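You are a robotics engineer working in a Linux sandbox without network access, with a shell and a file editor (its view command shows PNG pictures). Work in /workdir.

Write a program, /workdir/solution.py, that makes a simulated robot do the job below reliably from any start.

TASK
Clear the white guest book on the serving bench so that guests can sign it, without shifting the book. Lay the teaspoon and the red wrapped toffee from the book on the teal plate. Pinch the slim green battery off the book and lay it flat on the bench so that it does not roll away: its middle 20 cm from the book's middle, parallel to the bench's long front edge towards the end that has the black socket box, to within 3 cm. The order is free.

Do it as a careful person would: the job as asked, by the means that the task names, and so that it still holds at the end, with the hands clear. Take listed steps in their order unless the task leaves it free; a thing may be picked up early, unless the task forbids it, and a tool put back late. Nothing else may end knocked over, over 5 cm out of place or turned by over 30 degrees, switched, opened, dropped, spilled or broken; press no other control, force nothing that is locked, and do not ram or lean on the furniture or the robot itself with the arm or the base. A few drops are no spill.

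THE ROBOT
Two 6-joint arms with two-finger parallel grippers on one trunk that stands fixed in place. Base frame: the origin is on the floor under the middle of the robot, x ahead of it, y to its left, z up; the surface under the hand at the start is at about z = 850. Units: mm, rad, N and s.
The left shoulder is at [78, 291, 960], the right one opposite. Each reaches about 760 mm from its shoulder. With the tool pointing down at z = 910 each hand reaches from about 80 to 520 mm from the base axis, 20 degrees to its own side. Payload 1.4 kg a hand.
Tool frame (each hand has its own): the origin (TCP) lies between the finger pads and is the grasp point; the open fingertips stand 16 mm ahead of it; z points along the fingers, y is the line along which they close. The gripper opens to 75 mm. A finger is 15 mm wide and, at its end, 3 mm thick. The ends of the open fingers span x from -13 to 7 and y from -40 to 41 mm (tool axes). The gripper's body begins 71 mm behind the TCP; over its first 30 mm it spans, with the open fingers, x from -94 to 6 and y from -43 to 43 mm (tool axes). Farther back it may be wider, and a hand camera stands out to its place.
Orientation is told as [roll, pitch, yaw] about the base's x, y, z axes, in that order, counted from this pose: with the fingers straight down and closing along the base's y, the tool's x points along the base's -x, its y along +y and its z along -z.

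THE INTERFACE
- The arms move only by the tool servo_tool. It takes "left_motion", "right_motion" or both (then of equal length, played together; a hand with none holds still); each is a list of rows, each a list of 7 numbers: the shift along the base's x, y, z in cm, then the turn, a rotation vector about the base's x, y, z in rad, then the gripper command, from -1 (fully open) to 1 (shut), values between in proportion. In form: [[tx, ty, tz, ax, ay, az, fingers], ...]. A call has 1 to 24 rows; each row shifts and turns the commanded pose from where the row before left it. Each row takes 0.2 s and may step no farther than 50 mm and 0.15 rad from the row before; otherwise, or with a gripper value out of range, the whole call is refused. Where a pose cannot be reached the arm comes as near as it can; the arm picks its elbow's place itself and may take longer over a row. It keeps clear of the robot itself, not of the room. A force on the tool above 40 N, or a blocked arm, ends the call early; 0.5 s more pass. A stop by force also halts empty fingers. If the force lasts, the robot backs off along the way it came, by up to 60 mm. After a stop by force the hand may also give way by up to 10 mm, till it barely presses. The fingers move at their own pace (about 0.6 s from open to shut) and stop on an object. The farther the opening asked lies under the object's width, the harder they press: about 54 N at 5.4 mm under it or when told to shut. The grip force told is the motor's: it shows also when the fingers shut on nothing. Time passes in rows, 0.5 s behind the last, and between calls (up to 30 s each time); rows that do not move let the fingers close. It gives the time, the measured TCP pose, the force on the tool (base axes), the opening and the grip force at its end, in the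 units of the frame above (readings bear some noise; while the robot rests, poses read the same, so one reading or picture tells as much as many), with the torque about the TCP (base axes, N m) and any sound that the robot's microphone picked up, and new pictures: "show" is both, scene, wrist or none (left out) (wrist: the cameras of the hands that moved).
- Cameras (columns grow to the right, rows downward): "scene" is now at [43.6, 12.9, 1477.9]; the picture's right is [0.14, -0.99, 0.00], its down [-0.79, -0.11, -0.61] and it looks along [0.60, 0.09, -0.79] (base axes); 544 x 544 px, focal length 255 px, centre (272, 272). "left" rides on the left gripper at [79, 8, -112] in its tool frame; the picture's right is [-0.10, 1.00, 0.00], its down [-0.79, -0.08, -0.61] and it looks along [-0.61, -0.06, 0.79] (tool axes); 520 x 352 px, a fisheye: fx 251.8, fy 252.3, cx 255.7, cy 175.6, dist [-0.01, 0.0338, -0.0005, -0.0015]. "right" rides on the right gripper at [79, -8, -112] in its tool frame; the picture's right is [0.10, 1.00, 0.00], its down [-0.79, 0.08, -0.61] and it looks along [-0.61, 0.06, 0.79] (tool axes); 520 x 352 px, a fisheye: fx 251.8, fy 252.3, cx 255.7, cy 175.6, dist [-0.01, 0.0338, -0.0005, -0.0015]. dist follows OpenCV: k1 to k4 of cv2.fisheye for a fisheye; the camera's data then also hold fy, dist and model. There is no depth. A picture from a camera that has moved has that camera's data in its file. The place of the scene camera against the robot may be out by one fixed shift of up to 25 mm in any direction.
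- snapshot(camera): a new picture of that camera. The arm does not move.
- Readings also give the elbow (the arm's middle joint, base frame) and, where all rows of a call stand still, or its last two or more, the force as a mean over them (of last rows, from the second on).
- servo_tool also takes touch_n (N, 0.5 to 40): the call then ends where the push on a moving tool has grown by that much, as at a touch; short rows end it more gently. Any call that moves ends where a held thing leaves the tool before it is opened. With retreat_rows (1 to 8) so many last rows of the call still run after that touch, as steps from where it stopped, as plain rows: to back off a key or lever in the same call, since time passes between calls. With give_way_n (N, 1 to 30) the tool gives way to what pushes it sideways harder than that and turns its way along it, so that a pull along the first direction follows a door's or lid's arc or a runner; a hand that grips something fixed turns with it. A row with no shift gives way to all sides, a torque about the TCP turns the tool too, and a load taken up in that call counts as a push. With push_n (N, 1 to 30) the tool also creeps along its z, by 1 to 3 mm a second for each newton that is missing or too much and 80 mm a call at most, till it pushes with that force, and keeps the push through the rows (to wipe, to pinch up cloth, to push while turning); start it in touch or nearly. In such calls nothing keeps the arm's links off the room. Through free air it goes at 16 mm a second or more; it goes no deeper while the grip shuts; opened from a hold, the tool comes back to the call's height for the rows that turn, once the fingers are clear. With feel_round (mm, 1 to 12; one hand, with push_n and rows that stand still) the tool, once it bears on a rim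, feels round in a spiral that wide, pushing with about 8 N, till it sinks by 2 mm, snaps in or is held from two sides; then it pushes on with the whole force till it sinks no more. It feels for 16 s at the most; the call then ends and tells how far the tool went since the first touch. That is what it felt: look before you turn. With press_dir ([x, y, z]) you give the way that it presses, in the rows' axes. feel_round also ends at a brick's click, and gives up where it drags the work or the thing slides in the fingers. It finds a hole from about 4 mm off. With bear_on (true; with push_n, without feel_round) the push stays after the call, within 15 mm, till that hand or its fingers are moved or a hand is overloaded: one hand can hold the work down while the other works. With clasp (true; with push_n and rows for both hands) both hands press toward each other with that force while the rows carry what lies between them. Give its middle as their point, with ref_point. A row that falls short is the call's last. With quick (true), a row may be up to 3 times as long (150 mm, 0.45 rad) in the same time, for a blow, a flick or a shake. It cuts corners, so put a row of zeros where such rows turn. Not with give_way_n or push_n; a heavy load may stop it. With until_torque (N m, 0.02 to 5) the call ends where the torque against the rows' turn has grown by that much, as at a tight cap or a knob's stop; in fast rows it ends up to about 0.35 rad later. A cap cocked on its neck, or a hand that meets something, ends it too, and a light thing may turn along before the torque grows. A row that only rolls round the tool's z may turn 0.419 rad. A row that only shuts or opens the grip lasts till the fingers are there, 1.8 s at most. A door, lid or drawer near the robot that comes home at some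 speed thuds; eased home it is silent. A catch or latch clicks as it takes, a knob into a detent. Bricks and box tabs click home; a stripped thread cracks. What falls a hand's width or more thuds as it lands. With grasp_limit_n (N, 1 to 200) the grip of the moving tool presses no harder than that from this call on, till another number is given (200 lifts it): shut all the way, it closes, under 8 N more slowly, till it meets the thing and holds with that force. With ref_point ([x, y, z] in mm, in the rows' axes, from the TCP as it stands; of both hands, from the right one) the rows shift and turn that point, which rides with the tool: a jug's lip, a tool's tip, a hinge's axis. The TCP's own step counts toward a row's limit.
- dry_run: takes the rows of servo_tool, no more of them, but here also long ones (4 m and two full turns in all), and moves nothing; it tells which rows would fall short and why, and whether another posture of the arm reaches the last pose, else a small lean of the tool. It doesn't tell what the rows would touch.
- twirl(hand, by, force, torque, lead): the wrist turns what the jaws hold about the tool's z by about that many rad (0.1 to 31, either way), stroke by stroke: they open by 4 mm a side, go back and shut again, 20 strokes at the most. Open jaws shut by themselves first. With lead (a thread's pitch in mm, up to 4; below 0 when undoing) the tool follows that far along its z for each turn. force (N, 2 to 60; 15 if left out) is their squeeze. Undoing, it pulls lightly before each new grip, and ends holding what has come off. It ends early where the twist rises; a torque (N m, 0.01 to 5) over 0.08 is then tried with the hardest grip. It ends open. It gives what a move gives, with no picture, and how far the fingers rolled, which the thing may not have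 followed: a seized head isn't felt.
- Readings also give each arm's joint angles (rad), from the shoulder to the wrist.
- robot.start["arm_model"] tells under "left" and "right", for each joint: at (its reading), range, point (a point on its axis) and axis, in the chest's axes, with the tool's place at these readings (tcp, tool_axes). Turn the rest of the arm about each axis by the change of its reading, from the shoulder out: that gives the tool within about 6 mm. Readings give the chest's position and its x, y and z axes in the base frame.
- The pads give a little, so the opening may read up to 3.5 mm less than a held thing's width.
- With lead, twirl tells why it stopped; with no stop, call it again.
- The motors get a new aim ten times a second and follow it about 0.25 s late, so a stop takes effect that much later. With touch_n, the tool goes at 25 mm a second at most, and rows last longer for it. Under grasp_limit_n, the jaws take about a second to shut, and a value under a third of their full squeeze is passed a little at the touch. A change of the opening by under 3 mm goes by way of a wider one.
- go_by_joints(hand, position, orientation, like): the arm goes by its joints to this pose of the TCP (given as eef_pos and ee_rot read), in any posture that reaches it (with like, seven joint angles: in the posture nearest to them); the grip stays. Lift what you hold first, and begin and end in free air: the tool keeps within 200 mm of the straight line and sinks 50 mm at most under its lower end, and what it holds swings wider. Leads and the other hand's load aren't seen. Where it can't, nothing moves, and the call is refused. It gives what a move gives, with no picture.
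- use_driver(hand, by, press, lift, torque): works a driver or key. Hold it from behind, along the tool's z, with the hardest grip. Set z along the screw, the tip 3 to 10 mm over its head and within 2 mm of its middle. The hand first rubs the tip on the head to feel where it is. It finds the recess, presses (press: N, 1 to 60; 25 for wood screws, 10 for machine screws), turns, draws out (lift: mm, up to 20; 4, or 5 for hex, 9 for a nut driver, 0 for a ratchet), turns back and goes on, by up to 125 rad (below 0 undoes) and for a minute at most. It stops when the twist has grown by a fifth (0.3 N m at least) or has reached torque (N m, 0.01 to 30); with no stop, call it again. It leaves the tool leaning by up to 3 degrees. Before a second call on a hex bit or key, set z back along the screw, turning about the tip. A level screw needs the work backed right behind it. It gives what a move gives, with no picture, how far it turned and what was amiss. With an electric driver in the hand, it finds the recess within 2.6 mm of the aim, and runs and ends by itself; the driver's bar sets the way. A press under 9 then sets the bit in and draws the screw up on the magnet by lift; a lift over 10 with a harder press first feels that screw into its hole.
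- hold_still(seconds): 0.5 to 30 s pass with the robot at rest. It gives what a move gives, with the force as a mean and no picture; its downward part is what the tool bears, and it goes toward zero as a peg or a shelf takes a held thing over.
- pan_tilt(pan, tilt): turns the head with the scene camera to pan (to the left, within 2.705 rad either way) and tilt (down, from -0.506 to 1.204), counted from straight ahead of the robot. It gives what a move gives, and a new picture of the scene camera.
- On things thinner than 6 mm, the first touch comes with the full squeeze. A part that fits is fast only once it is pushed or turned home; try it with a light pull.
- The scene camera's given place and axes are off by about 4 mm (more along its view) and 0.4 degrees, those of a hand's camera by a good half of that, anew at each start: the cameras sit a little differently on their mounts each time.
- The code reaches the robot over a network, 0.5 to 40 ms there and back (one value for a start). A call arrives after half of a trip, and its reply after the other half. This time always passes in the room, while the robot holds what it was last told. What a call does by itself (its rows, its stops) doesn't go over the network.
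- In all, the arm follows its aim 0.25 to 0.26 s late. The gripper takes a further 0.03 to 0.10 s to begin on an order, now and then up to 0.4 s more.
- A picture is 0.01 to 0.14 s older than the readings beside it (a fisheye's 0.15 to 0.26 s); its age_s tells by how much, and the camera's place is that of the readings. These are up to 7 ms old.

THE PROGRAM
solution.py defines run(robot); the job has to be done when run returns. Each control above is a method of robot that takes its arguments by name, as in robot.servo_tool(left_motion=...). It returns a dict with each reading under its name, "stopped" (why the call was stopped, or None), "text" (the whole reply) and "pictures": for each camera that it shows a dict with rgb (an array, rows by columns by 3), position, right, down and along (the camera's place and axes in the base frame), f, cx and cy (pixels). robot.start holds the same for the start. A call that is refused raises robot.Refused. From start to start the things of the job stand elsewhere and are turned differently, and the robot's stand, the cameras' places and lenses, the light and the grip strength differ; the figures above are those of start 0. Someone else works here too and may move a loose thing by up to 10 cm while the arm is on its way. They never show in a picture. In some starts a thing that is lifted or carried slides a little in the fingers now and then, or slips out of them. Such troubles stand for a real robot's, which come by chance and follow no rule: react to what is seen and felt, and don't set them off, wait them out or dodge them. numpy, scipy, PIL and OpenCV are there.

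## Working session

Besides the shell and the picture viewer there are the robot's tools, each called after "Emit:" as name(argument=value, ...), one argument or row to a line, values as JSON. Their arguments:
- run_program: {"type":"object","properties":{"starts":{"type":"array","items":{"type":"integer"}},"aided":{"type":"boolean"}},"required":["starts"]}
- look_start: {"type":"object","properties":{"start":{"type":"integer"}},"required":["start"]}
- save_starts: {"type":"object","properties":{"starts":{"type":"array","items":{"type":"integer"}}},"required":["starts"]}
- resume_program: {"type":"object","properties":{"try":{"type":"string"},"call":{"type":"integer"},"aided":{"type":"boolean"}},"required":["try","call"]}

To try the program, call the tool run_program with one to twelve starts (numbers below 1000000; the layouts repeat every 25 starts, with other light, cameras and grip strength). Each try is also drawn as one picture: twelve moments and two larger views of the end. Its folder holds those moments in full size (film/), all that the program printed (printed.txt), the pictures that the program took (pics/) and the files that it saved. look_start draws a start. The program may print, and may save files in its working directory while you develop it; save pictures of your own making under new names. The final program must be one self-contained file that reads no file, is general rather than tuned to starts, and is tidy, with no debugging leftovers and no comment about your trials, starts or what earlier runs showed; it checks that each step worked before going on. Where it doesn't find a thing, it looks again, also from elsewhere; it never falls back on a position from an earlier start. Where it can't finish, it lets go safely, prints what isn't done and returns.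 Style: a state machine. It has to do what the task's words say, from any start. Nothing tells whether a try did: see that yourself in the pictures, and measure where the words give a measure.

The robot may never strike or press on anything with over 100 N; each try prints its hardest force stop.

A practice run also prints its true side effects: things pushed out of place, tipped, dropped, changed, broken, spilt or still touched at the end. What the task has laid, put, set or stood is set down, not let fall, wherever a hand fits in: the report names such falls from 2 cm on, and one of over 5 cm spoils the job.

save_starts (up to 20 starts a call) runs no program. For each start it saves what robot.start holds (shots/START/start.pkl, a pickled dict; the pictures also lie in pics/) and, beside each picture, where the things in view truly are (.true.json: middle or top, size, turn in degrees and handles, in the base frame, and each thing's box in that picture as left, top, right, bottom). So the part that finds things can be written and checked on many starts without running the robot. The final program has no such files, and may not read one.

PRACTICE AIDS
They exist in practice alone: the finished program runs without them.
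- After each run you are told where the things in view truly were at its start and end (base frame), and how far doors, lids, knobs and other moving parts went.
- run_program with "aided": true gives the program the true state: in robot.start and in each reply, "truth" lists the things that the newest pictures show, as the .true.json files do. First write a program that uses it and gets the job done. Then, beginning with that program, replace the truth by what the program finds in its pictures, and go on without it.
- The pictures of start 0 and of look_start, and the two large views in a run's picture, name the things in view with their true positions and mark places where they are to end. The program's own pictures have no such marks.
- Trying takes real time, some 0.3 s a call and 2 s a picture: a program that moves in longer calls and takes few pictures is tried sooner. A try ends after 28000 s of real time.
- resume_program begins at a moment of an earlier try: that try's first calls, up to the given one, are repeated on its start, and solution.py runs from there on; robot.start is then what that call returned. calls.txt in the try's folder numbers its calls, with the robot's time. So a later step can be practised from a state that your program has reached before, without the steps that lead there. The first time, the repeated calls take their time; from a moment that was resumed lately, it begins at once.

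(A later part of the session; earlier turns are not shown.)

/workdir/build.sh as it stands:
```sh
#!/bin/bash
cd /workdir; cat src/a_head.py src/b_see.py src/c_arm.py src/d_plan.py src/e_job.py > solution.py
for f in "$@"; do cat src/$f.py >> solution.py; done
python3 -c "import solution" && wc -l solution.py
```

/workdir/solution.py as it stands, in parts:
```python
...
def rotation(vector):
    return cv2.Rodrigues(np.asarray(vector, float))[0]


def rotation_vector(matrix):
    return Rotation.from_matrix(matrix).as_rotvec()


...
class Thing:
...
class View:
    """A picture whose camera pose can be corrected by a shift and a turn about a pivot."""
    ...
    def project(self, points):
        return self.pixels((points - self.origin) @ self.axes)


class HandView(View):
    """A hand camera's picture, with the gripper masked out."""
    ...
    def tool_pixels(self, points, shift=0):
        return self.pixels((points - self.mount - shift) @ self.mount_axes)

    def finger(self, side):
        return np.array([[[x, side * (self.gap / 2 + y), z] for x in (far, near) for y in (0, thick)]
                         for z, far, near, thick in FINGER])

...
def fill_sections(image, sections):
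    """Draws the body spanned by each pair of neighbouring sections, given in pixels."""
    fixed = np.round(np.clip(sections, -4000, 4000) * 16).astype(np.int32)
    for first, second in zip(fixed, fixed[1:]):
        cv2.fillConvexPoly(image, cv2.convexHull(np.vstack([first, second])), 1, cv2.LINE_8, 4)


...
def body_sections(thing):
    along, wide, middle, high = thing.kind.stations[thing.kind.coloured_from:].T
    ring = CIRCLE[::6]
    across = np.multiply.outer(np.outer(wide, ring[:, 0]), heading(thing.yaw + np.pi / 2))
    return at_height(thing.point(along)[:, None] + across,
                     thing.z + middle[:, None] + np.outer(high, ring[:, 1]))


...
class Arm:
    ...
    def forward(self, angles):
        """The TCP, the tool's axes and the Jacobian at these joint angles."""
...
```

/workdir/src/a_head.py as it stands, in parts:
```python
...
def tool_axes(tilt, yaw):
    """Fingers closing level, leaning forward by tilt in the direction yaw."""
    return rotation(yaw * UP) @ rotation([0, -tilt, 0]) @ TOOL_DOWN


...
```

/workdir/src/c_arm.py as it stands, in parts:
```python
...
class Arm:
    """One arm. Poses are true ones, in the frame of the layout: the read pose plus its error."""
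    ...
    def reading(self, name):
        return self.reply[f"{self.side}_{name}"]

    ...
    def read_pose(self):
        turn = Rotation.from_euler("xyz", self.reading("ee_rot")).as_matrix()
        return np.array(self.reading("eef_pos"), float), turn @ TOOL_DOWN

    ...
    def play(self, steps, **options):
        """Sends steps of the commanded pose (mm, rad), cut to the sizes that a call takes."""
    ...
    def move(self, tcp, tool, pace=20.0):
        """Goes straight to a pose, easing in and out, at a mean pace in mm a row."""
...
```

Emit:
run_program(
  starts=[0],
  aided=true,
)

```text
start 0: the program ran to its end; ended at 59 s after 58 calls; force stops 0; side effects: none; picture: runs/008_start0/film.png
truly, at the start (base frame, mm): teaspoon middle [518.0, 143.0, 868.0], turned 0.0 degrees; side plate middle [518.0, 309.0, 860.0], turned 172.0 degrees; wrapped toffee middle [518.0, 88.0, 867.0], turned 0.0 degrees; aa battery middle [518.0, 13.0, 868.0], turned 0.0 degrees; serving bench left end top [510.0, 50.0, 850.0], turned 0.0 degrees; tea bag middle [675.0, -390.0, 853.0]; guest book middle [518.0, 73.0, 855.0], turned 0.0 degrees; tea bag middle [665.0, -465.0, 853.0]; top serving bench drawer middle [657.0, -250.0, 660.0], slid to 0.0 (shut 0.0, open 638.0); mug middle [730.0, -540.0, 897.0], turned -110.0 degrees; milk jug middle [830.0, -380.0, 900.0], turned -100.0 degrees
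truly, at the end (base frame, mm): teaspoon middle [518.0, 143.0, 868.0], turned 0.0 degrees; side plate middle [518.0, 309.0, 860.0], turned 172.0 degrees; wrapped toffee middle [518.0, 88.0, 867.0], turned 0.0 degrees; aa battery middle [518.0, 13.0, 868.0], turned 0.0 degrees; serving bench left end top [510.0, 50.0, 850.0], turned 0.0 degrees; guest book middle [518.0, 73.0, 855.0], turned 0.0 degrees; white lantern door middle [802.0, 220.0, 942.0], turned to 0.0 degrees (shut 0.0, open 120.0); washing-up bowl middle [875.0, 55.0, 880.0], turned 0.0 degrees; wine glass middle [890.0, -90.0, 952.0], turned 0.0 degrees; top serving bench drawer middle [657.0, -250.0, 660.0], slid to 0.0 (shut 0.0, open 638.0); kitchen scale tare button middle [674.0, 340.0, 869.0], slid to -0.0 (shut 0.0, open 2.0); sugar bowl middle [850.0, -230.0, 878.0], turned 0.0 degrees; tea bag middle [675.0, -390.0, 853.0]; white lantern middle [850.0, 220.0, 977.0], turned -90.0 degrees; battery candle middle [850.0, 220.0, 897.0], turned 0.0 degrees
truly, parts that move: top serving bench drawer slides from 0 (shut) to 638 (open) mm: 0 at the start, 0 to 0 on the way, 0 at the end; white lantern door turns from 0 (shut) to 120 (open) degrees: 0 at the start, 0 to 0 on the way, 0 at the end; kitchen scale tare button slides from 0 (shut) to 2 (open) mm: -0 at the start, -0 to -0 on the way, -0 at the end
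5  0.2] 0.8
J3 small 1 [0, 0, 4, 0, 0, 0] dmeas [ 0  0  5 -5  0 -2] lead [ -1   8 -16  13   0   1] dp [ 0.2 -0.2 -1.5] 0.7
J3 small 1 [0, 0, 4, 0, 0, 0] dmeas [ 0  4 -8 14  0  2] lead [-1  4 -4 -1  0 -1] dp [-1.4 -0.7  0.3] 0.7
J3 small 1 [0, 0, 4, 0, 0, 0] dmeas [  0   0  12 -11   0   0] lead [ -1   4 -12  10   0  -1] dp [-0.5  0.  -3.7] 0.9
J3 small 1 [0, 0, 4, 0, 0, 0] dmeas [ 1  0 14 -3  0  0] lead [ -2   4 -22  13   0  -1] dp [-1.3 -0.7 -3.8] 0.9
J3 small 1 [0, 0, -4, 0, 0, 0] dmeas [ -3   0 -18   7   0   0] lead [ 1  4 -8  6  0 -1] dp [2.1 0.  5.2] 1.0
J3 small 1 [0, 0, -4, 0, 0, 0] dmeas [ 2  0 -8  7  0  0] lead [-1  4 -4 -1  0 -1] dp [-0.4  0.7  2. ] 0.7
J3 small 1 [0, 0, -4, 0, 0, 0] dmeas [ 0  0  3 -6  0  0] lead [ -1   4 -11   5   0  -1] dp [ 0.4  0.1 -1. ] 0.8
J3 small 1 [0, 0, -4, 0, 0, 0] dmeas [ 1  0  0 -5  0  0] lead [ -2   4 -15  10   0  -1] dp [0.9 1.2 0.5] 0.7
J3 small 1 [0, 0, -4, 0, 0, 0] dmeas [0 0 0 0 0 0] lead [ -2   4 -19  10   0  -1] dp [ 0.  -0.2 -0.2] 0.8
J3 small 1 [0, 0, -4, 0, 0, 0] dmeas [  0   0 -10   4   0   0] lead [ -2   4 -13   6   0  -1] dp [1.  1.1 3.6] 0.7
J3 small 1 [0, 0, -4, 0, 0, 0] dmeas [  0   0 -13  -2   0   0] lead [-2  4 -4  8  0 -1] dp [2.4 1.6 3.7] 0.7
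J3 small 1 [0, 0, -4, 0, 0, 0] dmeas [-1  0  0  2  0  0] lead [-1  4 -8  6  0 -1] dp [-0.2 -0.5 -0.2] 0.8
J3 small 1 [0, 0, -4, 0, 0, 0] dmeas [ 0  0 -8  3  0 -2] lead [-1  4 -4  3  0  1] dp [0.8 0.  2.5] 0.7
J3 small 1 [0, 0, -4, 0, 0, 0] dmeas [ 0  0 -9  5  0  2] lead [-1  4  1 -2  0 -1] dp [0.5 0.2 2.2] 0.8
J3 small 1 [0, 0, -4, 0, 0, 0] dmeas [-2  0  2 -7  0  0] lead [ 1  4 -5  5  0 -1] dp [ 1.   0.6 -0.4] 0.7
J3 small 1 [0, 0, -4, 0, 0, 0] dmeas [  2   1 -11   7   0   0] lead [-1  3  2 -2  0 -1] dp [0.5 0.6 2.6] 0.8
tiny 1 [0.01, 0, 0, 0, 0, 0] dmeas [0 0 0 0 0 0] lead [-1  3  2 -2  0 -1] dp [0.1 0.  0.1] 0.7
tiny 1 [0.01, 0, 0, 0, 0, 0] dmeas [0 0 0 0 0 0] lead [-1  3  2 -2  0 -1] dp [0. 0. 0.] 0.7
tiny 1 [0.01, 0, 0, 0, 0, 0] dmeas [0 0 0 0 0 0] lead [-1  3  2 -2  0 -1] dp [0.  0.1 0.1] 0.8
tiny 1 [0.01, 0, 0, 0, 0, 0] dmeas [0 0 0 0 0 0] lead [-1  3  2 -2  0 -1] dp [0. 0. 0.] 0.7
tiny 1 [0.01, 0, 0, 0, 0, 0] dmeas [0 0 0 0 0 0] lead [-1  3  2 -2  0 -1] dp [0.1 0.  0. ] 0.8
tiny 1 [0.01, 0, 0, 0, 0, 0] dmeas [0 0 0 0 0 0] lead [-1  3  2 -2  0 -1] dp [0. 0. 0.] 0.7
tiny 1 [0.01, 0, 0, 0, 0, 0] dmeas [0 0 0 0 0 0] lead [-1  3  2 -2  0 -1] dp [0. 0. 0.] 0.8
tiny 1 [0.01, 0, 0, 0, 0, 0] dmeas [ 0  0 -1  0  0  0] lead [-1  3  3 -2  0 -1] dp [0. 0. 0.] 0.7
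```

```bash
cd /workdir; cat $(ls -d runs/*|tail -1)/printed.txt | head -32
```

```text
[0.61, 0.8, 0.85, 1.07, 1.85, 0.55]
zero 1 [0, 0, 0, 0, 0, 0] dmeas [0 0 0 0 0 0] lead [  3  13 -11  10   5   8] dp [0.  0.1 0.1] 0.8
zero 1 [0, 0, 0, 0, 0, 0] dmeas [0 0 0 0 0 0] lead [  3  13 -11  10   5   8] dp [0. 0. 0.] 0.7
J3 1 [0, 0, 40, 0, 0, 0] dmeas [ 0  9 23  7  0  5] lead [3 4 6 3 5 3] dp [ -5.3  -3.3 -11.8] 0.7
J3 1 [0, 0, -40, 0, 0, 0] dmeas [  2   7 -39   2   1   0] lead [ 1 -3  5  1  4  3] dp [5.7 4.3 7.2] 0.8
J3 1 [0, 0, 40, 0, 0, 0] dmeas [-2  1 32 -5  0 -1] lead [ 3 -4 13  6  4  4] dp [-3.7 -3.7 -9.4] 0.7
J3 1 [0, 0, -40, 0, 0, 0] dmeas [  2  -1 -23   0   4   5] lead [ 1 -3 -4  6  0 -1] dp [3.5 3.2 8. ] 0.8
J3 1 [0, 0, 40, 0, 0, 0] dmeas [ 2  1 11 10  0  0] lead [-1 -4 25 -4  0 -1] dp [-4.3 -2.  -4.9] 0.7
J3 1 [0, 0, -40, 0, 0, 0] dmeas [ 0 -1 -4 -7  0  0] lead [ -1  -3 -11   3   0  -1] dp [1.7 1.4 1.5] 0.8
J3 6 [0, 0, 40, 0, 0, 0] dmeas [ 0  0 26  2  0  0] lead [-1 -3  3  1  0 -1] dp [-4.7 -2.9 -7.9] 1.7
J3 6 [0, 0, -40, 0, 0, 0] dmeas [  0  -2 -29  -5   0   0] lead [-1 -1 -8  6  0 -1] dp [ 6.1  3.9 10.4] 1.8
J3 6 [0, 0, 40, 0, 0, 0] dmeas [-2  2 43 -7  0 -2] lead [  1  -3 -11  13   0   1] dp [ -5.5  -5.  -14. ] 1.7
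J3 6 [0, 0, -40, 0, 0, 0] dmeas [  2  -4 -33   3   0   2] lead [ -1   1 -18  10   0  -1] dp [ 4.7  4.3 11.9] 1.8
J3 6 [0, 0, 40, 0, 0, 0] dmeas [ 1  0 33 -2  0  0] lead [ -2   1 -11  12   0  -1] dp [ -5.7  -2.9 -10.3] 1.8
J3 6 [0, 0, -40, 0, 0, 0] dmeas [  0   0 -40   7   0   0] lead [ -2   1 -11   5   0  -1] dp [ 5.2  3.4 12.6] 1.8
down 1 [0, -40, 100, -80, 0, 0] dmeas [ -1 -16  77 -62   0   0] lead [ -1 -23  12 -13   0  -1] dp [ -0.3  -0.9 -12.5] 0.7
down 1 [0, 40, -100, 80, 0, 0] dmeas [  1   2 -73  52   0   0] lead [ -2  15 -15  15   0  -1] dp [ 1.9  2.3 18.7] 0.7
down 1 [0, -40, 100, -80, 0, 0] dmeas [  0  -7  94 -66   0   0] lead [ -2 -18  -9   1   0  -1] dp [ -2.8  -1.7 -21. ] 0.8
down 1 [0, 40, -100, 80, 0, 0] dmeas [  0   2 -89  61   0   0] lead [ -2  20 -20  20   0  -1] dp [ 2.9  1.7 22.5] 0.7
down 1 [0, -40, 100, -80, 0, 0] dmeas [  0  -4  77 -56   0   0] lead [ -2 -16   3  -4   0  -1] dp [ -1.9  -1.5 -19.2] 0.8
down 1 [0, 40, -100, 80, 0, 0] dmeas [ -1   9 -89  64   0   0] lead [-1 15 -8 12  0 -1] dp [ 2.6  1.5 19.7] 0.7
down 6 [0, -40, 100, -80, 0, 0] dmeas [  0  -9  87 -61   0   0] lead [ -1 -16   5  -7   0  -1] dp [ -2.6  -1.7 -18.7] 1.8
down 6 [0, 40, -100, 80, 0, 0] dmeas [  0   6 -68  54   0   0] lead [ -1  18 -27  19   0  -1] dp [ 0.8  0.5 15.4] 1.7
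down 6 [0, -40, 100, -80, 0, 0] dmeas [  1  -2  61 -50   0   0] lead [ -2 -20  12 -11   0  -1] dp [ -1.   -0.2 -15.6] 1.9
down 6 [0, 40, -100, 80, 0, 0] dmeas [ -1   9 -79  57   0  -2] lead [-1 11 -9 12  0  1] dp [ 2.5  0.5 16.4] 1.7
down 6 [0, -40, 100, -80, 0, 0] dmeas [  0 -13  86 -59   0   2] lead [ -1 -16   5  -9   0  -1] dp [ -2.8  -1.3 -16.6] 1.8
down 6 [0, 40, -100, 80, 0, 0] dmeas [  0  11 -80  59   0   0] lead [ -1  13 -15  12   0  -1] dp [ 1.9  1.1 16.1] 1.7
J3 small 1 [0, 0, 4, 0, 0, 0] dmeas [0 0 0 0 0 0] lead [ -1  13 -11  12   0  -1] dp [0.1 0.1 0.4] 0.7
J3 small 1 [0, 0, 4, 0, 0, 0] dmeas [ 0  3 -4 11  0  0] lead [-1 10 -3  1  0 -1] dp [-1.3 -1.3 -1.8] 0.8
J3 small 1 [0, 0, 4, 0, 0, 0] dmeas [-2  0  5 -4  0  0] lead [ 1 10 -4  5  0 -1] dp [ 0.  -0.4 -1.3] 0.7
J3 small 1 [0, 0, 4, 0, 0, 0] dmeas [3 2 7 4 0 0] lead [-2  8 -7  1  0 -1] dp [-2.5 -0.2 -3. ] 0.8
J3 small 1 [0, 0, 4, 0, 0, 0] dmeas [ 0  0 16 -9  0  0] lead [ -2   8 -19  10   0  -1] dp [-0.9 -0.8 -4.6] 0.7
```

```bash
cd /workdir; cat > src/x_sysid.py <<'E'


def run(robot):
    np.set_printoptions(linewidth=200,suppress=True,precision=1)
    a=Arm(robot,'right')
    a.move(np.array([450,-250,960.]),tool_axes(0.5,0.3),25)
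    a.move(np.array([530,-100,950.]),tool_axes(0.5,0.0),25)
    J=lambda: np.array(a.reading('joint angles'))[a.real]
    print(J())
    def steps(d,n,count,tag):
        m=J(); p=a.read_pose[0]; Q=[];P=[]
        for i in range(count):
            a.play([np.r_[np.array(d)/n,0,0,0]]*n); Q.append(np.round(1e3*(J()-m)).astype(int)); P.append(a.read_pose[0]-p)
        Q=np.array(Q);P=np.array(P); print(tag,d,n)
        for j in (0,1,2,3): print('  J',j+1,' '.join(f'{v:3d}' for v in Q[:,j]))
    steps([-6,0,0],3,1,'pre')
    steps([-.03,0,0],1,20,'x')
    steps([-.1,0,0],1,20,'x')
    steps([-.3,0,0],1,20,'x')
    steps([-1,0,0],1,12,'x')
    steps([-1,0,0],10,8,'x')
    steps([0,5,0],3,1,'pre')
    steps([0,.1,0],1,20,'y')
    steps([0,.3,0],1,20,'y')
E
./build.sh x_sysid
```

```text
1130 solution.py
```

Emit:
run_program(
  starts=[0],
  aided=true,
)

```text
start 0: the program ran to its end; ended at 110 s after 124 calls; force stops 0; side effects: none; picture: runs/009_start0/film.png
truly, at the start (base frame, mm): teaspoon middle [518.0, 143.0, 868.0], turned 0.0 degrees; side plate middle [518.0, 309.0, 860.0], turned 172.0 degrees; wrapped toffee middle [518.0, 88.0, 867.0], turned 0.0 degrees; aa battery middle [518.0, 13.0, 868.0], turned 0.0 degrees; serving bench left end top [510.0, 50.0, 850.0], turned 0.0 degrees; tea bag middle [675.0, -390.0, 853.0]; guest book middle [518.0, 73.0, 855.0], turned 0.0 degrees; tea bag middle [665.0, -465.0, 853.0]; top serving bench drawer middle [657.0, -250.0, 660.0], slid to 0.0 (shut 0.0, open 638.0); mug middle [730.0, -540.0, 897.0], turned -110.0 degrees; milk jug middle [830.0, -380.0, 900.0], turned -100.0 degrees
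truly, at the end (base frame, mm): teaspoon middle [518.0, 143.0, 868.0], turned 0.0 degrees; side plate middle [518.0, 309.0, 860.0], turned 172.0 degrees; wrapped toffee middle [518.0, 88.0, 867.0], turned 0.0 degrees; aa battery middle [518.0, 13.0, 868.0], turned 0.0 degrees; serving bench left end top [510.0, 50.0, 850.0], turned 0.0 degrees; guest book middle [518.0, 73.0, 855.0], turned 0.0 degrees; tea bag middle [675.0, -390.0, 853.0]; top serving bench drawer middle [657.0, -250.0, 660.0], slid to 0.0 (shut 0.0, open 638.0); sugar bowl middle [850.0, -230.0, 878.0], turned 0.0 degrees; wine glass middle [890.0, -90.0, 952.0], turned 0.0 degrees; washing-up bowl middle [875.0, 55.0, 880.0], turned 0.0 degrees; tea bag middle [665.0, -465.0, 853.0]; white lantern door middle [802.0, 220.0, 942.0], turned to 0.0 degrees (shut 0.0, open 120.0); milk jug middle [830.0, -380.0, 900.0], turned -100.0 degrees
truly, parts that move: top serving bench drawer slides from 0 (shut) to 638 (open) mm: 0 at the start, 0 to 0 on the way, 0 at the end; white lantern door turns from 0 (shut) to 120 (open) degrees: 0 at the start, 0 to 0 on the way, 0 at the end
[0.4 0.7 1.  0.9 1.8 0.4]
pre [-6, 0, 0] 3
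  J 1   4
  J 2   0
  J 3  27
  J 4   4
x [-0.03, 0, 0] 1
  J 1   0   0   0   0   0   0   0   2   2   2   2   2   2   2   2   2   2   2   2   2
  J 2  -1  -1  -1  -1  -1  -1  -1  -1  -1  -1  -1  -1  -1  -1  -1  -1  -1  -1  -1  -1
  J 3   0   0   0   0   0   0  -2  -2  -2  -2  -2  -2  -2  -2  -2  -2  -2  -2  -2  -2
  J 4   2   2   2   2   2   2   2   2   2   2   2   2   2   2   2   2   2   2   2   2
x [-0.1, 0, 0] 1
  J 1   0   0   0   0   0   0   0   0   1   1   1   1   1   1   1   1   1   1   1   1
  J 2   0   0   0   0   0  -2   0   0  -2  -2  -2  -2  -2  -2  -2  -2  -2  -4  -4  -4
  J 3   0   0   0   0   0   0   0   0   3   3   3   3   3   3   5   5   5  12  12  17
  J 4   0   0   0   0   0   0   0   0  -2  -2  -2  -2  -2  -2  -2  -2  -2  -4  -4  -7
x [-0.3, 0, 0] 1
  J 1   0   0   0   0   0   0   0   0   0   0   2   2   6   6   4   6   6   6   6   6
  J 2   0   0  -2  -2  -2  -3  -3  -9  -7  -7 -12 -14 -14 -14 -16 -16 -16 -24 -24 -24
  J 3   0   0   0   0   0   0   0   6   6   6  14  16  16  18  20  20  20  34  34  34
  J 4   0   1   0   0   1   1   1   0   0   0  -2  -2  -2  -2  -2  -2  -2  -7  -7  -7
x [-1, 0, 0] 1
  J 1   0   0   3   5   5   5   5   7   8  10   8  10
  J 2  -2  -4  -9 -16 -19 -23 -32 -37 -40 -42 -46 -46
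  J 3   1   6  12  24  31  36  47  59  62  68  71  73
  J 4   0  -4  -4  -9 -12 -14 -16 -19 -23 -25 -25 -25
x [-1, 0, 0] 10
  J 1   2   2   5   5   7   7   9   9
  J 2  -7 -14 -14 -21 -26 -29 -35 -40
  J 3  12  22  26  33  38  47  52  57
  J 4  -7 -12 -14 -15 -17 -19 -21 -21
pre [0, 5, 0] 3
  J 1   8
  J 2   0
  J 3  -5
  J 4   2
y [0, 0.1, 0] 1
  J 1   0   0   0   0   0   0   0   0   2   2   2   2   6   6   6   6   6   7   7   7
  J 2   0   0   0   0   0   0   0   0   0   0   0   0   0   0   0   0   0   0   0   0
  J 3   0  -9  -9  -9  -9  -9  -9  -9  -9  -9  -9  -9  -9  -9  -9  -9  -9 -10 -10 -10
  J 4   0   2   2   2   2   2   2   2   2   2   2   2   2   2   2   2   2   2   2   2
y [0, 0.3, 0] 1
  J 1   0   0   0   2   2   2   2   4   4   4   6   6   6   6   7   7   7   7   7   9
  J 2   0   0   0   0   0   0   0   0   2   0   2   2   2   2   4   4   4   4   4   4
  J 3   0   0   0   0  -6  -6  -6  -6  -7  -7  -7  -7  -7 -11 -11 -11 -13 -14 -14 -14
  J 4   0   0   0   0   3   3   3   3   3   3   3   3   3   5   5   5   5   7   7   7
```

```bash
cd /workdir; cat $(ls -d runs/*|tail -1)/printed.txt | head -22
```

```text
[0.4 0.7 1.  0.9 1.8 0.4]
pre [-6, 0, 0] 3
  J 1   4
  J 2   0
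  J 3  27
  J 4   4
x [-0.03, 0, 0] 1
  J 1   0   0   0   0   0   0   0   2   2   2   2   2   2   2   2   2   2   2   2   2
  J 2  -1  -1  -1  -1  -1  -1  -1  -1  -1  -1  -1  -1  -1  -1  -1  -1  -1  -1  -1  -1
  J 3   0   0   0   0   0   0  -2  -2  -2  -2  -2  -2  -2  -2  -2  -2  -2  -2  -2  -2
  J 4   2   2   2   2   2   2   2   2   2   2   2   2   2   2   2   2   2   2   2   2
x [-0.1, 0, 0] 1
  J 1   0   0   0   0   0   0   0   0   1   1   1   1   1   1   1   1   1   1   1   1
  J 2   0   0   0   0   0  -2   0   0  -2  -2  -2  -2  -2  -2  -2  -2  -2  -4  -4  -4
  J 3   0   0   0   0   0   0   0   0   3   3   3   3   3   3   5   5   5  12  12  17
  J 4   0   0   0   0   0   0   0   0  -2  -2  -2  -2  -2  -2  -2  -2  -2  -4  -4  -7
x [-0.3, 0, 0] 1
  J 1   0   0   0   0   0   0   0   0   0   0   2   2   6   6   4   6   6   6   6   6
  J 2   0   0  -2  -2  -2  -3  -3  -9  -7  -7 -12 -14 -14 -14 -16 -16 -16 -24 -24 -24
  J 3   0   0   0   0   0   0   0   6   6   6  14  16  16  18  20  20  20  34  34  34
  J 4   0   1   0   0   1   1   1   0   0   0  -2  -2  -2  -2  -2  -2  -2  -7  -7  -7
x [-1, 0, 0] 1
```

```bash
cd /workdir; ./build.sh; cat > jan5.py <<'E'
import sys,pickle,numpy as np
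import solution as S
from scipy.spatial.transform import Rotation as Rot
np.set_printoptions(linewidth=200,suppress=True,precision=1)
def load(run,side):
    d=pickle.load(open(f'runs/{run}/log.pkl','rb'))
    class R: start=d['start']
    a=S.Arm(R,side); p0,R0=a.read_pose; calls=[]; dp=np.zeros(3); dR=np.eye(3)
    for i,(n,k,r) in enumerate(d['log']):
        rows=k.get(side+'_motion')
        if rows is None: continue
        for row in rows: dp=dp+10*np.array(row[:3]); dR=S.rotation(row[3:6])@dR
        calls.append((dp,dR,np.array(r[side+'_joint angles'])[a.real],len(rows)))
    return a,p0,R0,calls
def leads(a,p0,R0,calls,off,mode):
    L=[]
    for dp,dR,q,n in calls:
        p=p0+off[:3]+dp; Rm=dR@S.rotation(off[3:]*1e-3)@R0
        pq,Rq=p,Rm
        if 'p' in mode: pq=np.round(p)
        if 'e' in mode: Rq=Rot.from_euler('xyz',np.round(Rot.from_matrix(Rm@S.TOOL_DOWN).as_euler('xyz'),2)).as_matrix()@S.TOOL_DOWN
        if 'v' in mode: Rq=Rot.from_rotvec(np.round(Rot.from_matrix(Rm@S.TOOL_DOWN).as_rotvec(),2)).as_matrix()@S.TOOL_DOWN
        key=q.tobytes()
        if key not in C: C[key]=a.forward(q)
        at,ax,J=C[key]
        L.append(1e3*np.linalg.solve(J,np.r_[pq-at,S.rotation_vector(Rq@ax.T)]))
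    return np.array(L)
C={}
def score(L,calls):
    Q=np.array([c[2] for c in calls]); D=np.r_[np.zeros((1,6)),np.diff(Q,axis=0)*1e3]; out=[]
    n=np.array([c[3] for c in calls])
    for j in range(6):
        r=[]
        for s in (1,-1):
            m=(s*D[:,j]>2.5)&(n<10)
            r+=list(L[m,j]-np.median(L[m,j])) if m.any() else []
        out.append(np.sqrt(np.mean(np.square(r))))
    return np.array(out)
if __name__=='__main__':
  for side in ('left','right'):
    a,p0,R0,calls=load(sys.argv[1],side); C.clear()
    for mode in ('','p','e','v','pe','pv'): print(side,mode,score(leads(a,p0,R0,calls,np.zeros(6),mode),calls))
    for mode in ('pe','pv'):
        off=np.zeros(6); f=lambda o: (score(leads(a,p0,R0,calls,o,mode),calls)**2).sum()
        for it in range(2):
            for j in (4,5,3,0,1,2):
                g=np.arange(-5,5,.5) if j>2 else np.arange(-.5,.5,.1)
                sc=[f(np.where(np.arange(6)==j,v,off)) for v in g]; off[j]=g[np.argmin(sc)]
        print(side,mode,off,score(leads(a,p0,R0,calls,off,mode),calls))
E
python3 jan5.py 007_start0
```

```text
1106 solution.py
left  [1.8 6.3 7.6 4.9 3.9 3. ]
left p [2.  6.1 6.8 5.  3.9 2.9]
left e [2.2 7.1 8.7 6.6 4.2 4.3]
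left v [2.1 6.7 8.4 6.1 4.  2.8]
left pe [2.4 7.  8.7 7.  4.2 4.3]
left pv [2.3 6.4 8.1 6.4 4.1 2.9]
left pe [-0.  -0.5 -0.2  0.5  3.   1. ] [2.3 5.9 6.9 5.1 4.4 3.2]
left pv [-0.5 -0.1 -0.1  2.  -2.5 -0.5] [2.7 5.8 5.9 4.3 4.7 3.3]
right  [ 1.6  5.9 11.9  7.5  2.5  3.7]
right p [ 1.8  6.  13.1  8.2  2.5  3.8]
right e [ 1.6  8.  17.4 10.6  3.4  4.9]
right v [ 1.8  6.9 12.8 10.4  4.6  4.3]
right pe [ 1.8  7.6 17.9 10.7  3.5  5.1]
right pv [ 2.   7.4 14.1 10.9  4.7  4.3]
right pe [-0.1 -0.4 -0.4  0.   3.   1.5] [ 1.5  5.8 10.3  6.9  3.   4.4]
right pv [ 0.2 -0.3 -0.4 -3.5 -3.5 -0.5] [ 1.9  6.3 10.8  8.4  3.   4.4]
```

```bash
cd /workdir; cat > src/x_sysid.py <<'E'


def run(robot):
    np.set_printoptions(linewidth=200,suppress=True,precision=1)
    a=Arm(robot,'right')
    J=lambda: np.array(a.reading('joint angles'))[a.real]
    print(a.reading('eef_pos'),a.reading('ee_rot'))
    a.play([[0,0,80,0,0,0],[0,0,0,0,0.04,0]])
    print(a.reply['text'][:900])
    def steps(d,count,tag,js):
        m=J(); Q=[]
        for i in range(count):
            a.play([d]); Q.append(np.round(1e3*(J()-m)).astype(int))
        Q=np.array(Q); print(tag,d)
        for j in js: print('  J',j+1,' '.join(f'{v:3d}' for v in Q[:,j]))
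    steps([0,0,0,0,.001,0],32,'pitch',(1,2,3))
    a.play([[0,0,0,0,-.072,0],[0,0,0,0,0,.04]])
    steps([0,0,0,0,0,.001],32,'yaw',(0,5))
    a.play([[0,0,0,0,0,-.072],[0,-10,0,0,0,0]])
    steps([0,-.1,0,0,0,0],32,'y',(0,5))
E
./build.sh x_sysid
```

```text
1126 solution.py
```

Emit:
run_program(
  starts=[0],
  aided=true,
)

```text
start 0: the program ran to its end; ended at 74 s after 99 calls; force stops 0; side effects: none; picture: runs/010_start0/film.png
truly, at the start (base frame, mm): teaspoon middle [518.0, 143.0, 868.0], turned 0.0 degrees; side plate middle [518.0, 309.0, 860.0], turned 172.0 degrees; wrapped toffee middle [518.0, 88.0, 867.0], turned 0.0 degrees; aa battery middle [518.0, 13.0, 868.0], turned 0.0 degrees; serving bench left end top [510.0, 50.0, 850.0], turned 0.0 degrees; tea bag middle [675.0, -390.0, 853.0]; guest book middle [518.0, 73.0, 855.0], turned 0.0 degrees; tea bag middle [665.0, -465.0, 853.0]; top serving bench drawer middle [657.0, -250.0, 660.0], slid to 0.0 (shut 0.0, open 638.0); mug middle [730.0, -540.0, 897.0], turned -110.0 degrees; milk jug middle [830.0, -380.0, 900.0], turned -100.0 degrees
truly, at the end (base frame, mm): teaspoon middle [518.0, 143.0, 868.0], turned 0.0 degrees; side plate middle [518.0, 309.0, 860.0], turned 172.0 degrees; wrapped toffee middle [518.0, 88.0, 867.0], turned 0.0 degrees; aa battery middle [518.0, 13.0, 868.0], turned 0.0 degrees; serving bench left end top [510.0, 50.0, 850.0], turned 0.0 degrees; tea bag middle [675.0, -390.0, 853.0]; guest book middle [518.0, 73.0, 855.0], turned 0.0 degrees; tea bag middle [665.0, -465.0, 853.0]; top serving bench drawer middle [657.0, -250.0, 660.0], slid to 0.0 (shut 0.0, open 638.0); mug middle [730.0, -540.0, 897.0], turned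 -110.0 degrees; milk jug middle [830.0, -380.0, 900.0], turned -100.0 degrees
truly, parts that move: top serving bench drawer slides from 0 (shut) to 638 (open) mm: 0 at the start, 0 to 0 on the way, 0 at the end
[397.7, -299.9, 884.5] [-0.007, -0.003, 0.009]
t: 1.2
left_eef_pos: [282.7, 175.6, 1032.8]
left_ee_rot: [0.007, -0.003, -0.01]
left_wrist_force: [-1.0, 0.0, -0.5]
left_ft_torque: [0.01, 0.01, 0.02]
left_finger_gap: 75.0
left_grasp_force: 0.1
left_joint angles: [0.442, 0.103, 0.0, 1.506, 1.531, 1.578, 0.431]
left_elbow: [103.4, 278.0, 1223.8]
right_eef_pos: [395.9, -299.4, 966.0]
right_ee_rot: [-0.009, 0.023, 0.009]
right_wrist_force: [-6.7, 0.4, -1.9]
right_ft_torque: [0.0, -0.03, 0.02]
right_finger_gap: 74.7
right_grasp_force: 0.0
right_joint angles: [0.007, 0.442, 0.0, 1.342, 1.379, 1.58, -0.003]
right_elbow: [193.9, -299.0, 1199.1]
right joints allow a turn about the tool's z of: [2.094, -2.094]
chest position: [-0.1, 0.1, 959.9]
chest axes: [[1.0, 0.0, 0.0], [0.0, 1.0, 0.0], [0.0, 0.0, 1.0]]
head pan, tilt: [0.143, 0.918]
pitch [0, 0, 0, 0, 0.001, 0]
  J 2  14  14  14  14  15  15  19  19  19  19  19  24  24  24  24  24  33  34  34  34  36  36  36  40  40  40  40  40  48  48  47  48
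  J 3  -9  -9 -16 -16 -17 -17 -21 -23 -23 -23 -23 -28 -28 -30 -30 -30 -40 -42 -43 -45 -45 -45 -45 -52 -52 -52 -52 -52 -59 -59 -59 -59
  J 4   7   7  14  12  12  12  17  17  19  19  19  24  24  24  24  24  36  36  40  40  40  40  40  45  45  45  45  45  56  56  56  56
yaw [0, 0, 0, 0, 0, 0.001]
  J 1   0   0   0   0   0   0   2   2   0   2   2   2   2   2   2   2   2   2   2   2   2   3   3   3   2   2   2   2   2   2   2   3
  J 6   0   0  -2  -2  -2  -2  -3  -5  -5  -5  -5  -5 -16 -16 -16 -17 -17 -17 -17 -17 -21 -19 -21 -21 -23 -23 -26 -26 -26 -26 -28 -28
y [0, -0.1, 0, 0, 0, 0]
  J 1   0   0   0  -4  -4  -4  -4  -4  -4  -4  -4  -5  -5  -5  -5  -5  -5  -5  -5  -5  -5  -5  -5  -5  -7  -7  -7  -7  -7  -7  -7  -7
  J 6   0   0   0  -2  -2  -2  -2  -2  -2  -2  -2  -4  -4  -4  -4  -4  -4  -4  -4  -4  -4  -4  -4  -4  -5  -5  -5  -5  -5  -5  -5  -5
```

```bash
cd /workdir; ./build.sh; cat > fo.py <<'E'
"""finger overlay zoom"""
import sys,pickle,numpy as np,cv2
import solution as S
run=sys.argv[1]; d=pickle.load(open(f'runs/{run}/log.pkl','rb'))
class R: start=d['start']
tiles=[]
M={'left':np.array([-2.5,1.6,1.8]),'right':np.array([-2.5,-3.1,3.6])}
for n in map(int,sys.argv[2:]):
    rep=d['log'][n-1][2]; side=list(rep['pictures'])[0]; a=S.Arm(R,side); a.reply=rep
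    v=S.HandView(rep['pictures'][side],*a.read_pose,a.gap,M[side])
    Z=6; c=v.tool_pixels(np.array([7,0,5.])).round().astype(int); x0,y0=c[0]-62,c[1]-22
    im=cv2.resize(rep['pictures'][side]['rgb'][y0:y0+75,x0:x0+124],None,fx=Z,fy=Z,interpolation=cv2.INTER_CUBIC).astype(np.float32)
    im=(255*np.clip(im/255,0,1)**.7).astype(np.uint8)
    for s in (-1,1):
        F=(v.tool_pixels(v.finger(s))-[x0,y0]+.5)*Z-.5
        for k in range(4): cv2.polylines(im,[np.round(F[:,k]).astype(np.int32)],False,(255,255,0) if k>1 else (0,255,255),1)
    im=im[::-1,::-1].copy(); cv2.putText(im,f'{n} {side} gap {a.gap} mount {v.mount.round(1)}',(5,15),0,.5,(255,255,255),1); tiles.append(im)
cv2.imwrite('pics/ov.png',np.vstack([np.hstack(tiles[i:i+2]) for i in range(0,len(tiles),2)])[...,::-1])
E
python3 fo.py 007_start0 13 17 101 130
```

```text
1106 solution.py
```

View /workdir/pics/ov.png

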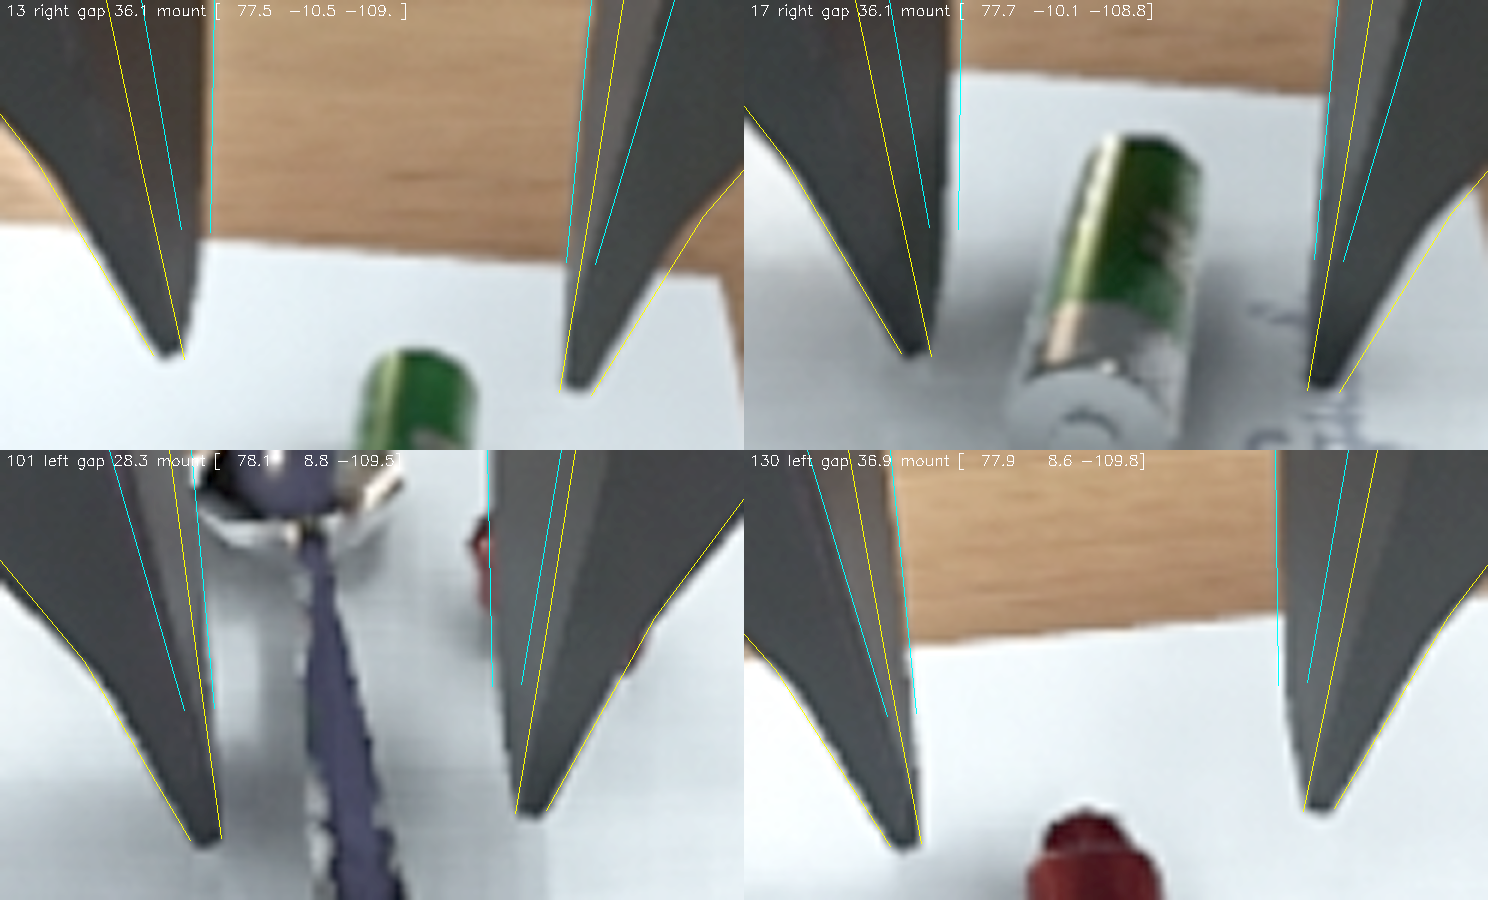

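```bash
cd /workdir; cat > so.py <<'E'
"""spoon zoom overlay"""
import sys,pickle,numpy as np,cv2
import solution as S
run=sys.argv[1]; d=pickle.load(open(f'runs/{run}/log.pkl','rb'))
evs={e['n']:e for e in d['ev']}
tiles=[]
for n in map(int,sys.argv[2:]):
    e=evs[n]; rep=d['log'][n-1][2]; side=list(rep['pictures'])[0]; pic=rep['pictures'][side]
    v=S.View(pic); v.origin=e['origin']; v.axes=e['axes']; st=e['state']
    T={t['name']:t for t in rep['truth']}; t=T['teaspoon']; sh=st[6:8]-T['guest book']['centre'][:2]
    th=S.Thing(S.SPOON,np.array(t['centre'][:2])+sh,np.radians(t['yaw']),861 if t['centre'][2]>866 else 856)
    px=v.project(S.body_sections(th)); lo=px.reshape(-1,2).min(0); hi=px.reshape(-1,2).max(0); c=(lo+hi)/2; half=(hi-lo).max()/2+8
    Z=500/(2*half); A=np.array([[-Z,0,250+Z*c[0]],[0,-Z,250+Z*c[1]]])
    im=cv2.warpAffine(pic['rgb'],A,(500,500),flags=cv2.INTER_CUBIC)
    m=np.zeros((500,500),np.uint8); S.fill_sections(m,px@A[:,:2].T+A[:,2])
    cs,_=cv2.findContours(m,cv2.RETR_EXTERNAL,cv2.CHAIN_APPROX_NONE)
    for c_ in cs:
        for p in c_[::4,0]: im[p[1],p[0]]=(255,0,0); im[min(p[1]+1,499),p[0]]=(255,0,0)
    cv2.putText(im,f"{n} tilt {t['tilt']}",(5,20),0,.7,(255,255,0),2); tiles.append(im)
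while len(tiles)%3: tiles.append(tiles[0]*0)
cv2.imwrite('pics/ov.png',np.vstack([np.hstack(tiles[i:i+3]) for i in range(0,len(tiles),3)])[...,::-1])
E
python3 so.py 007_start0 8 17 91 93 101 133
```

```text
(no output)
```

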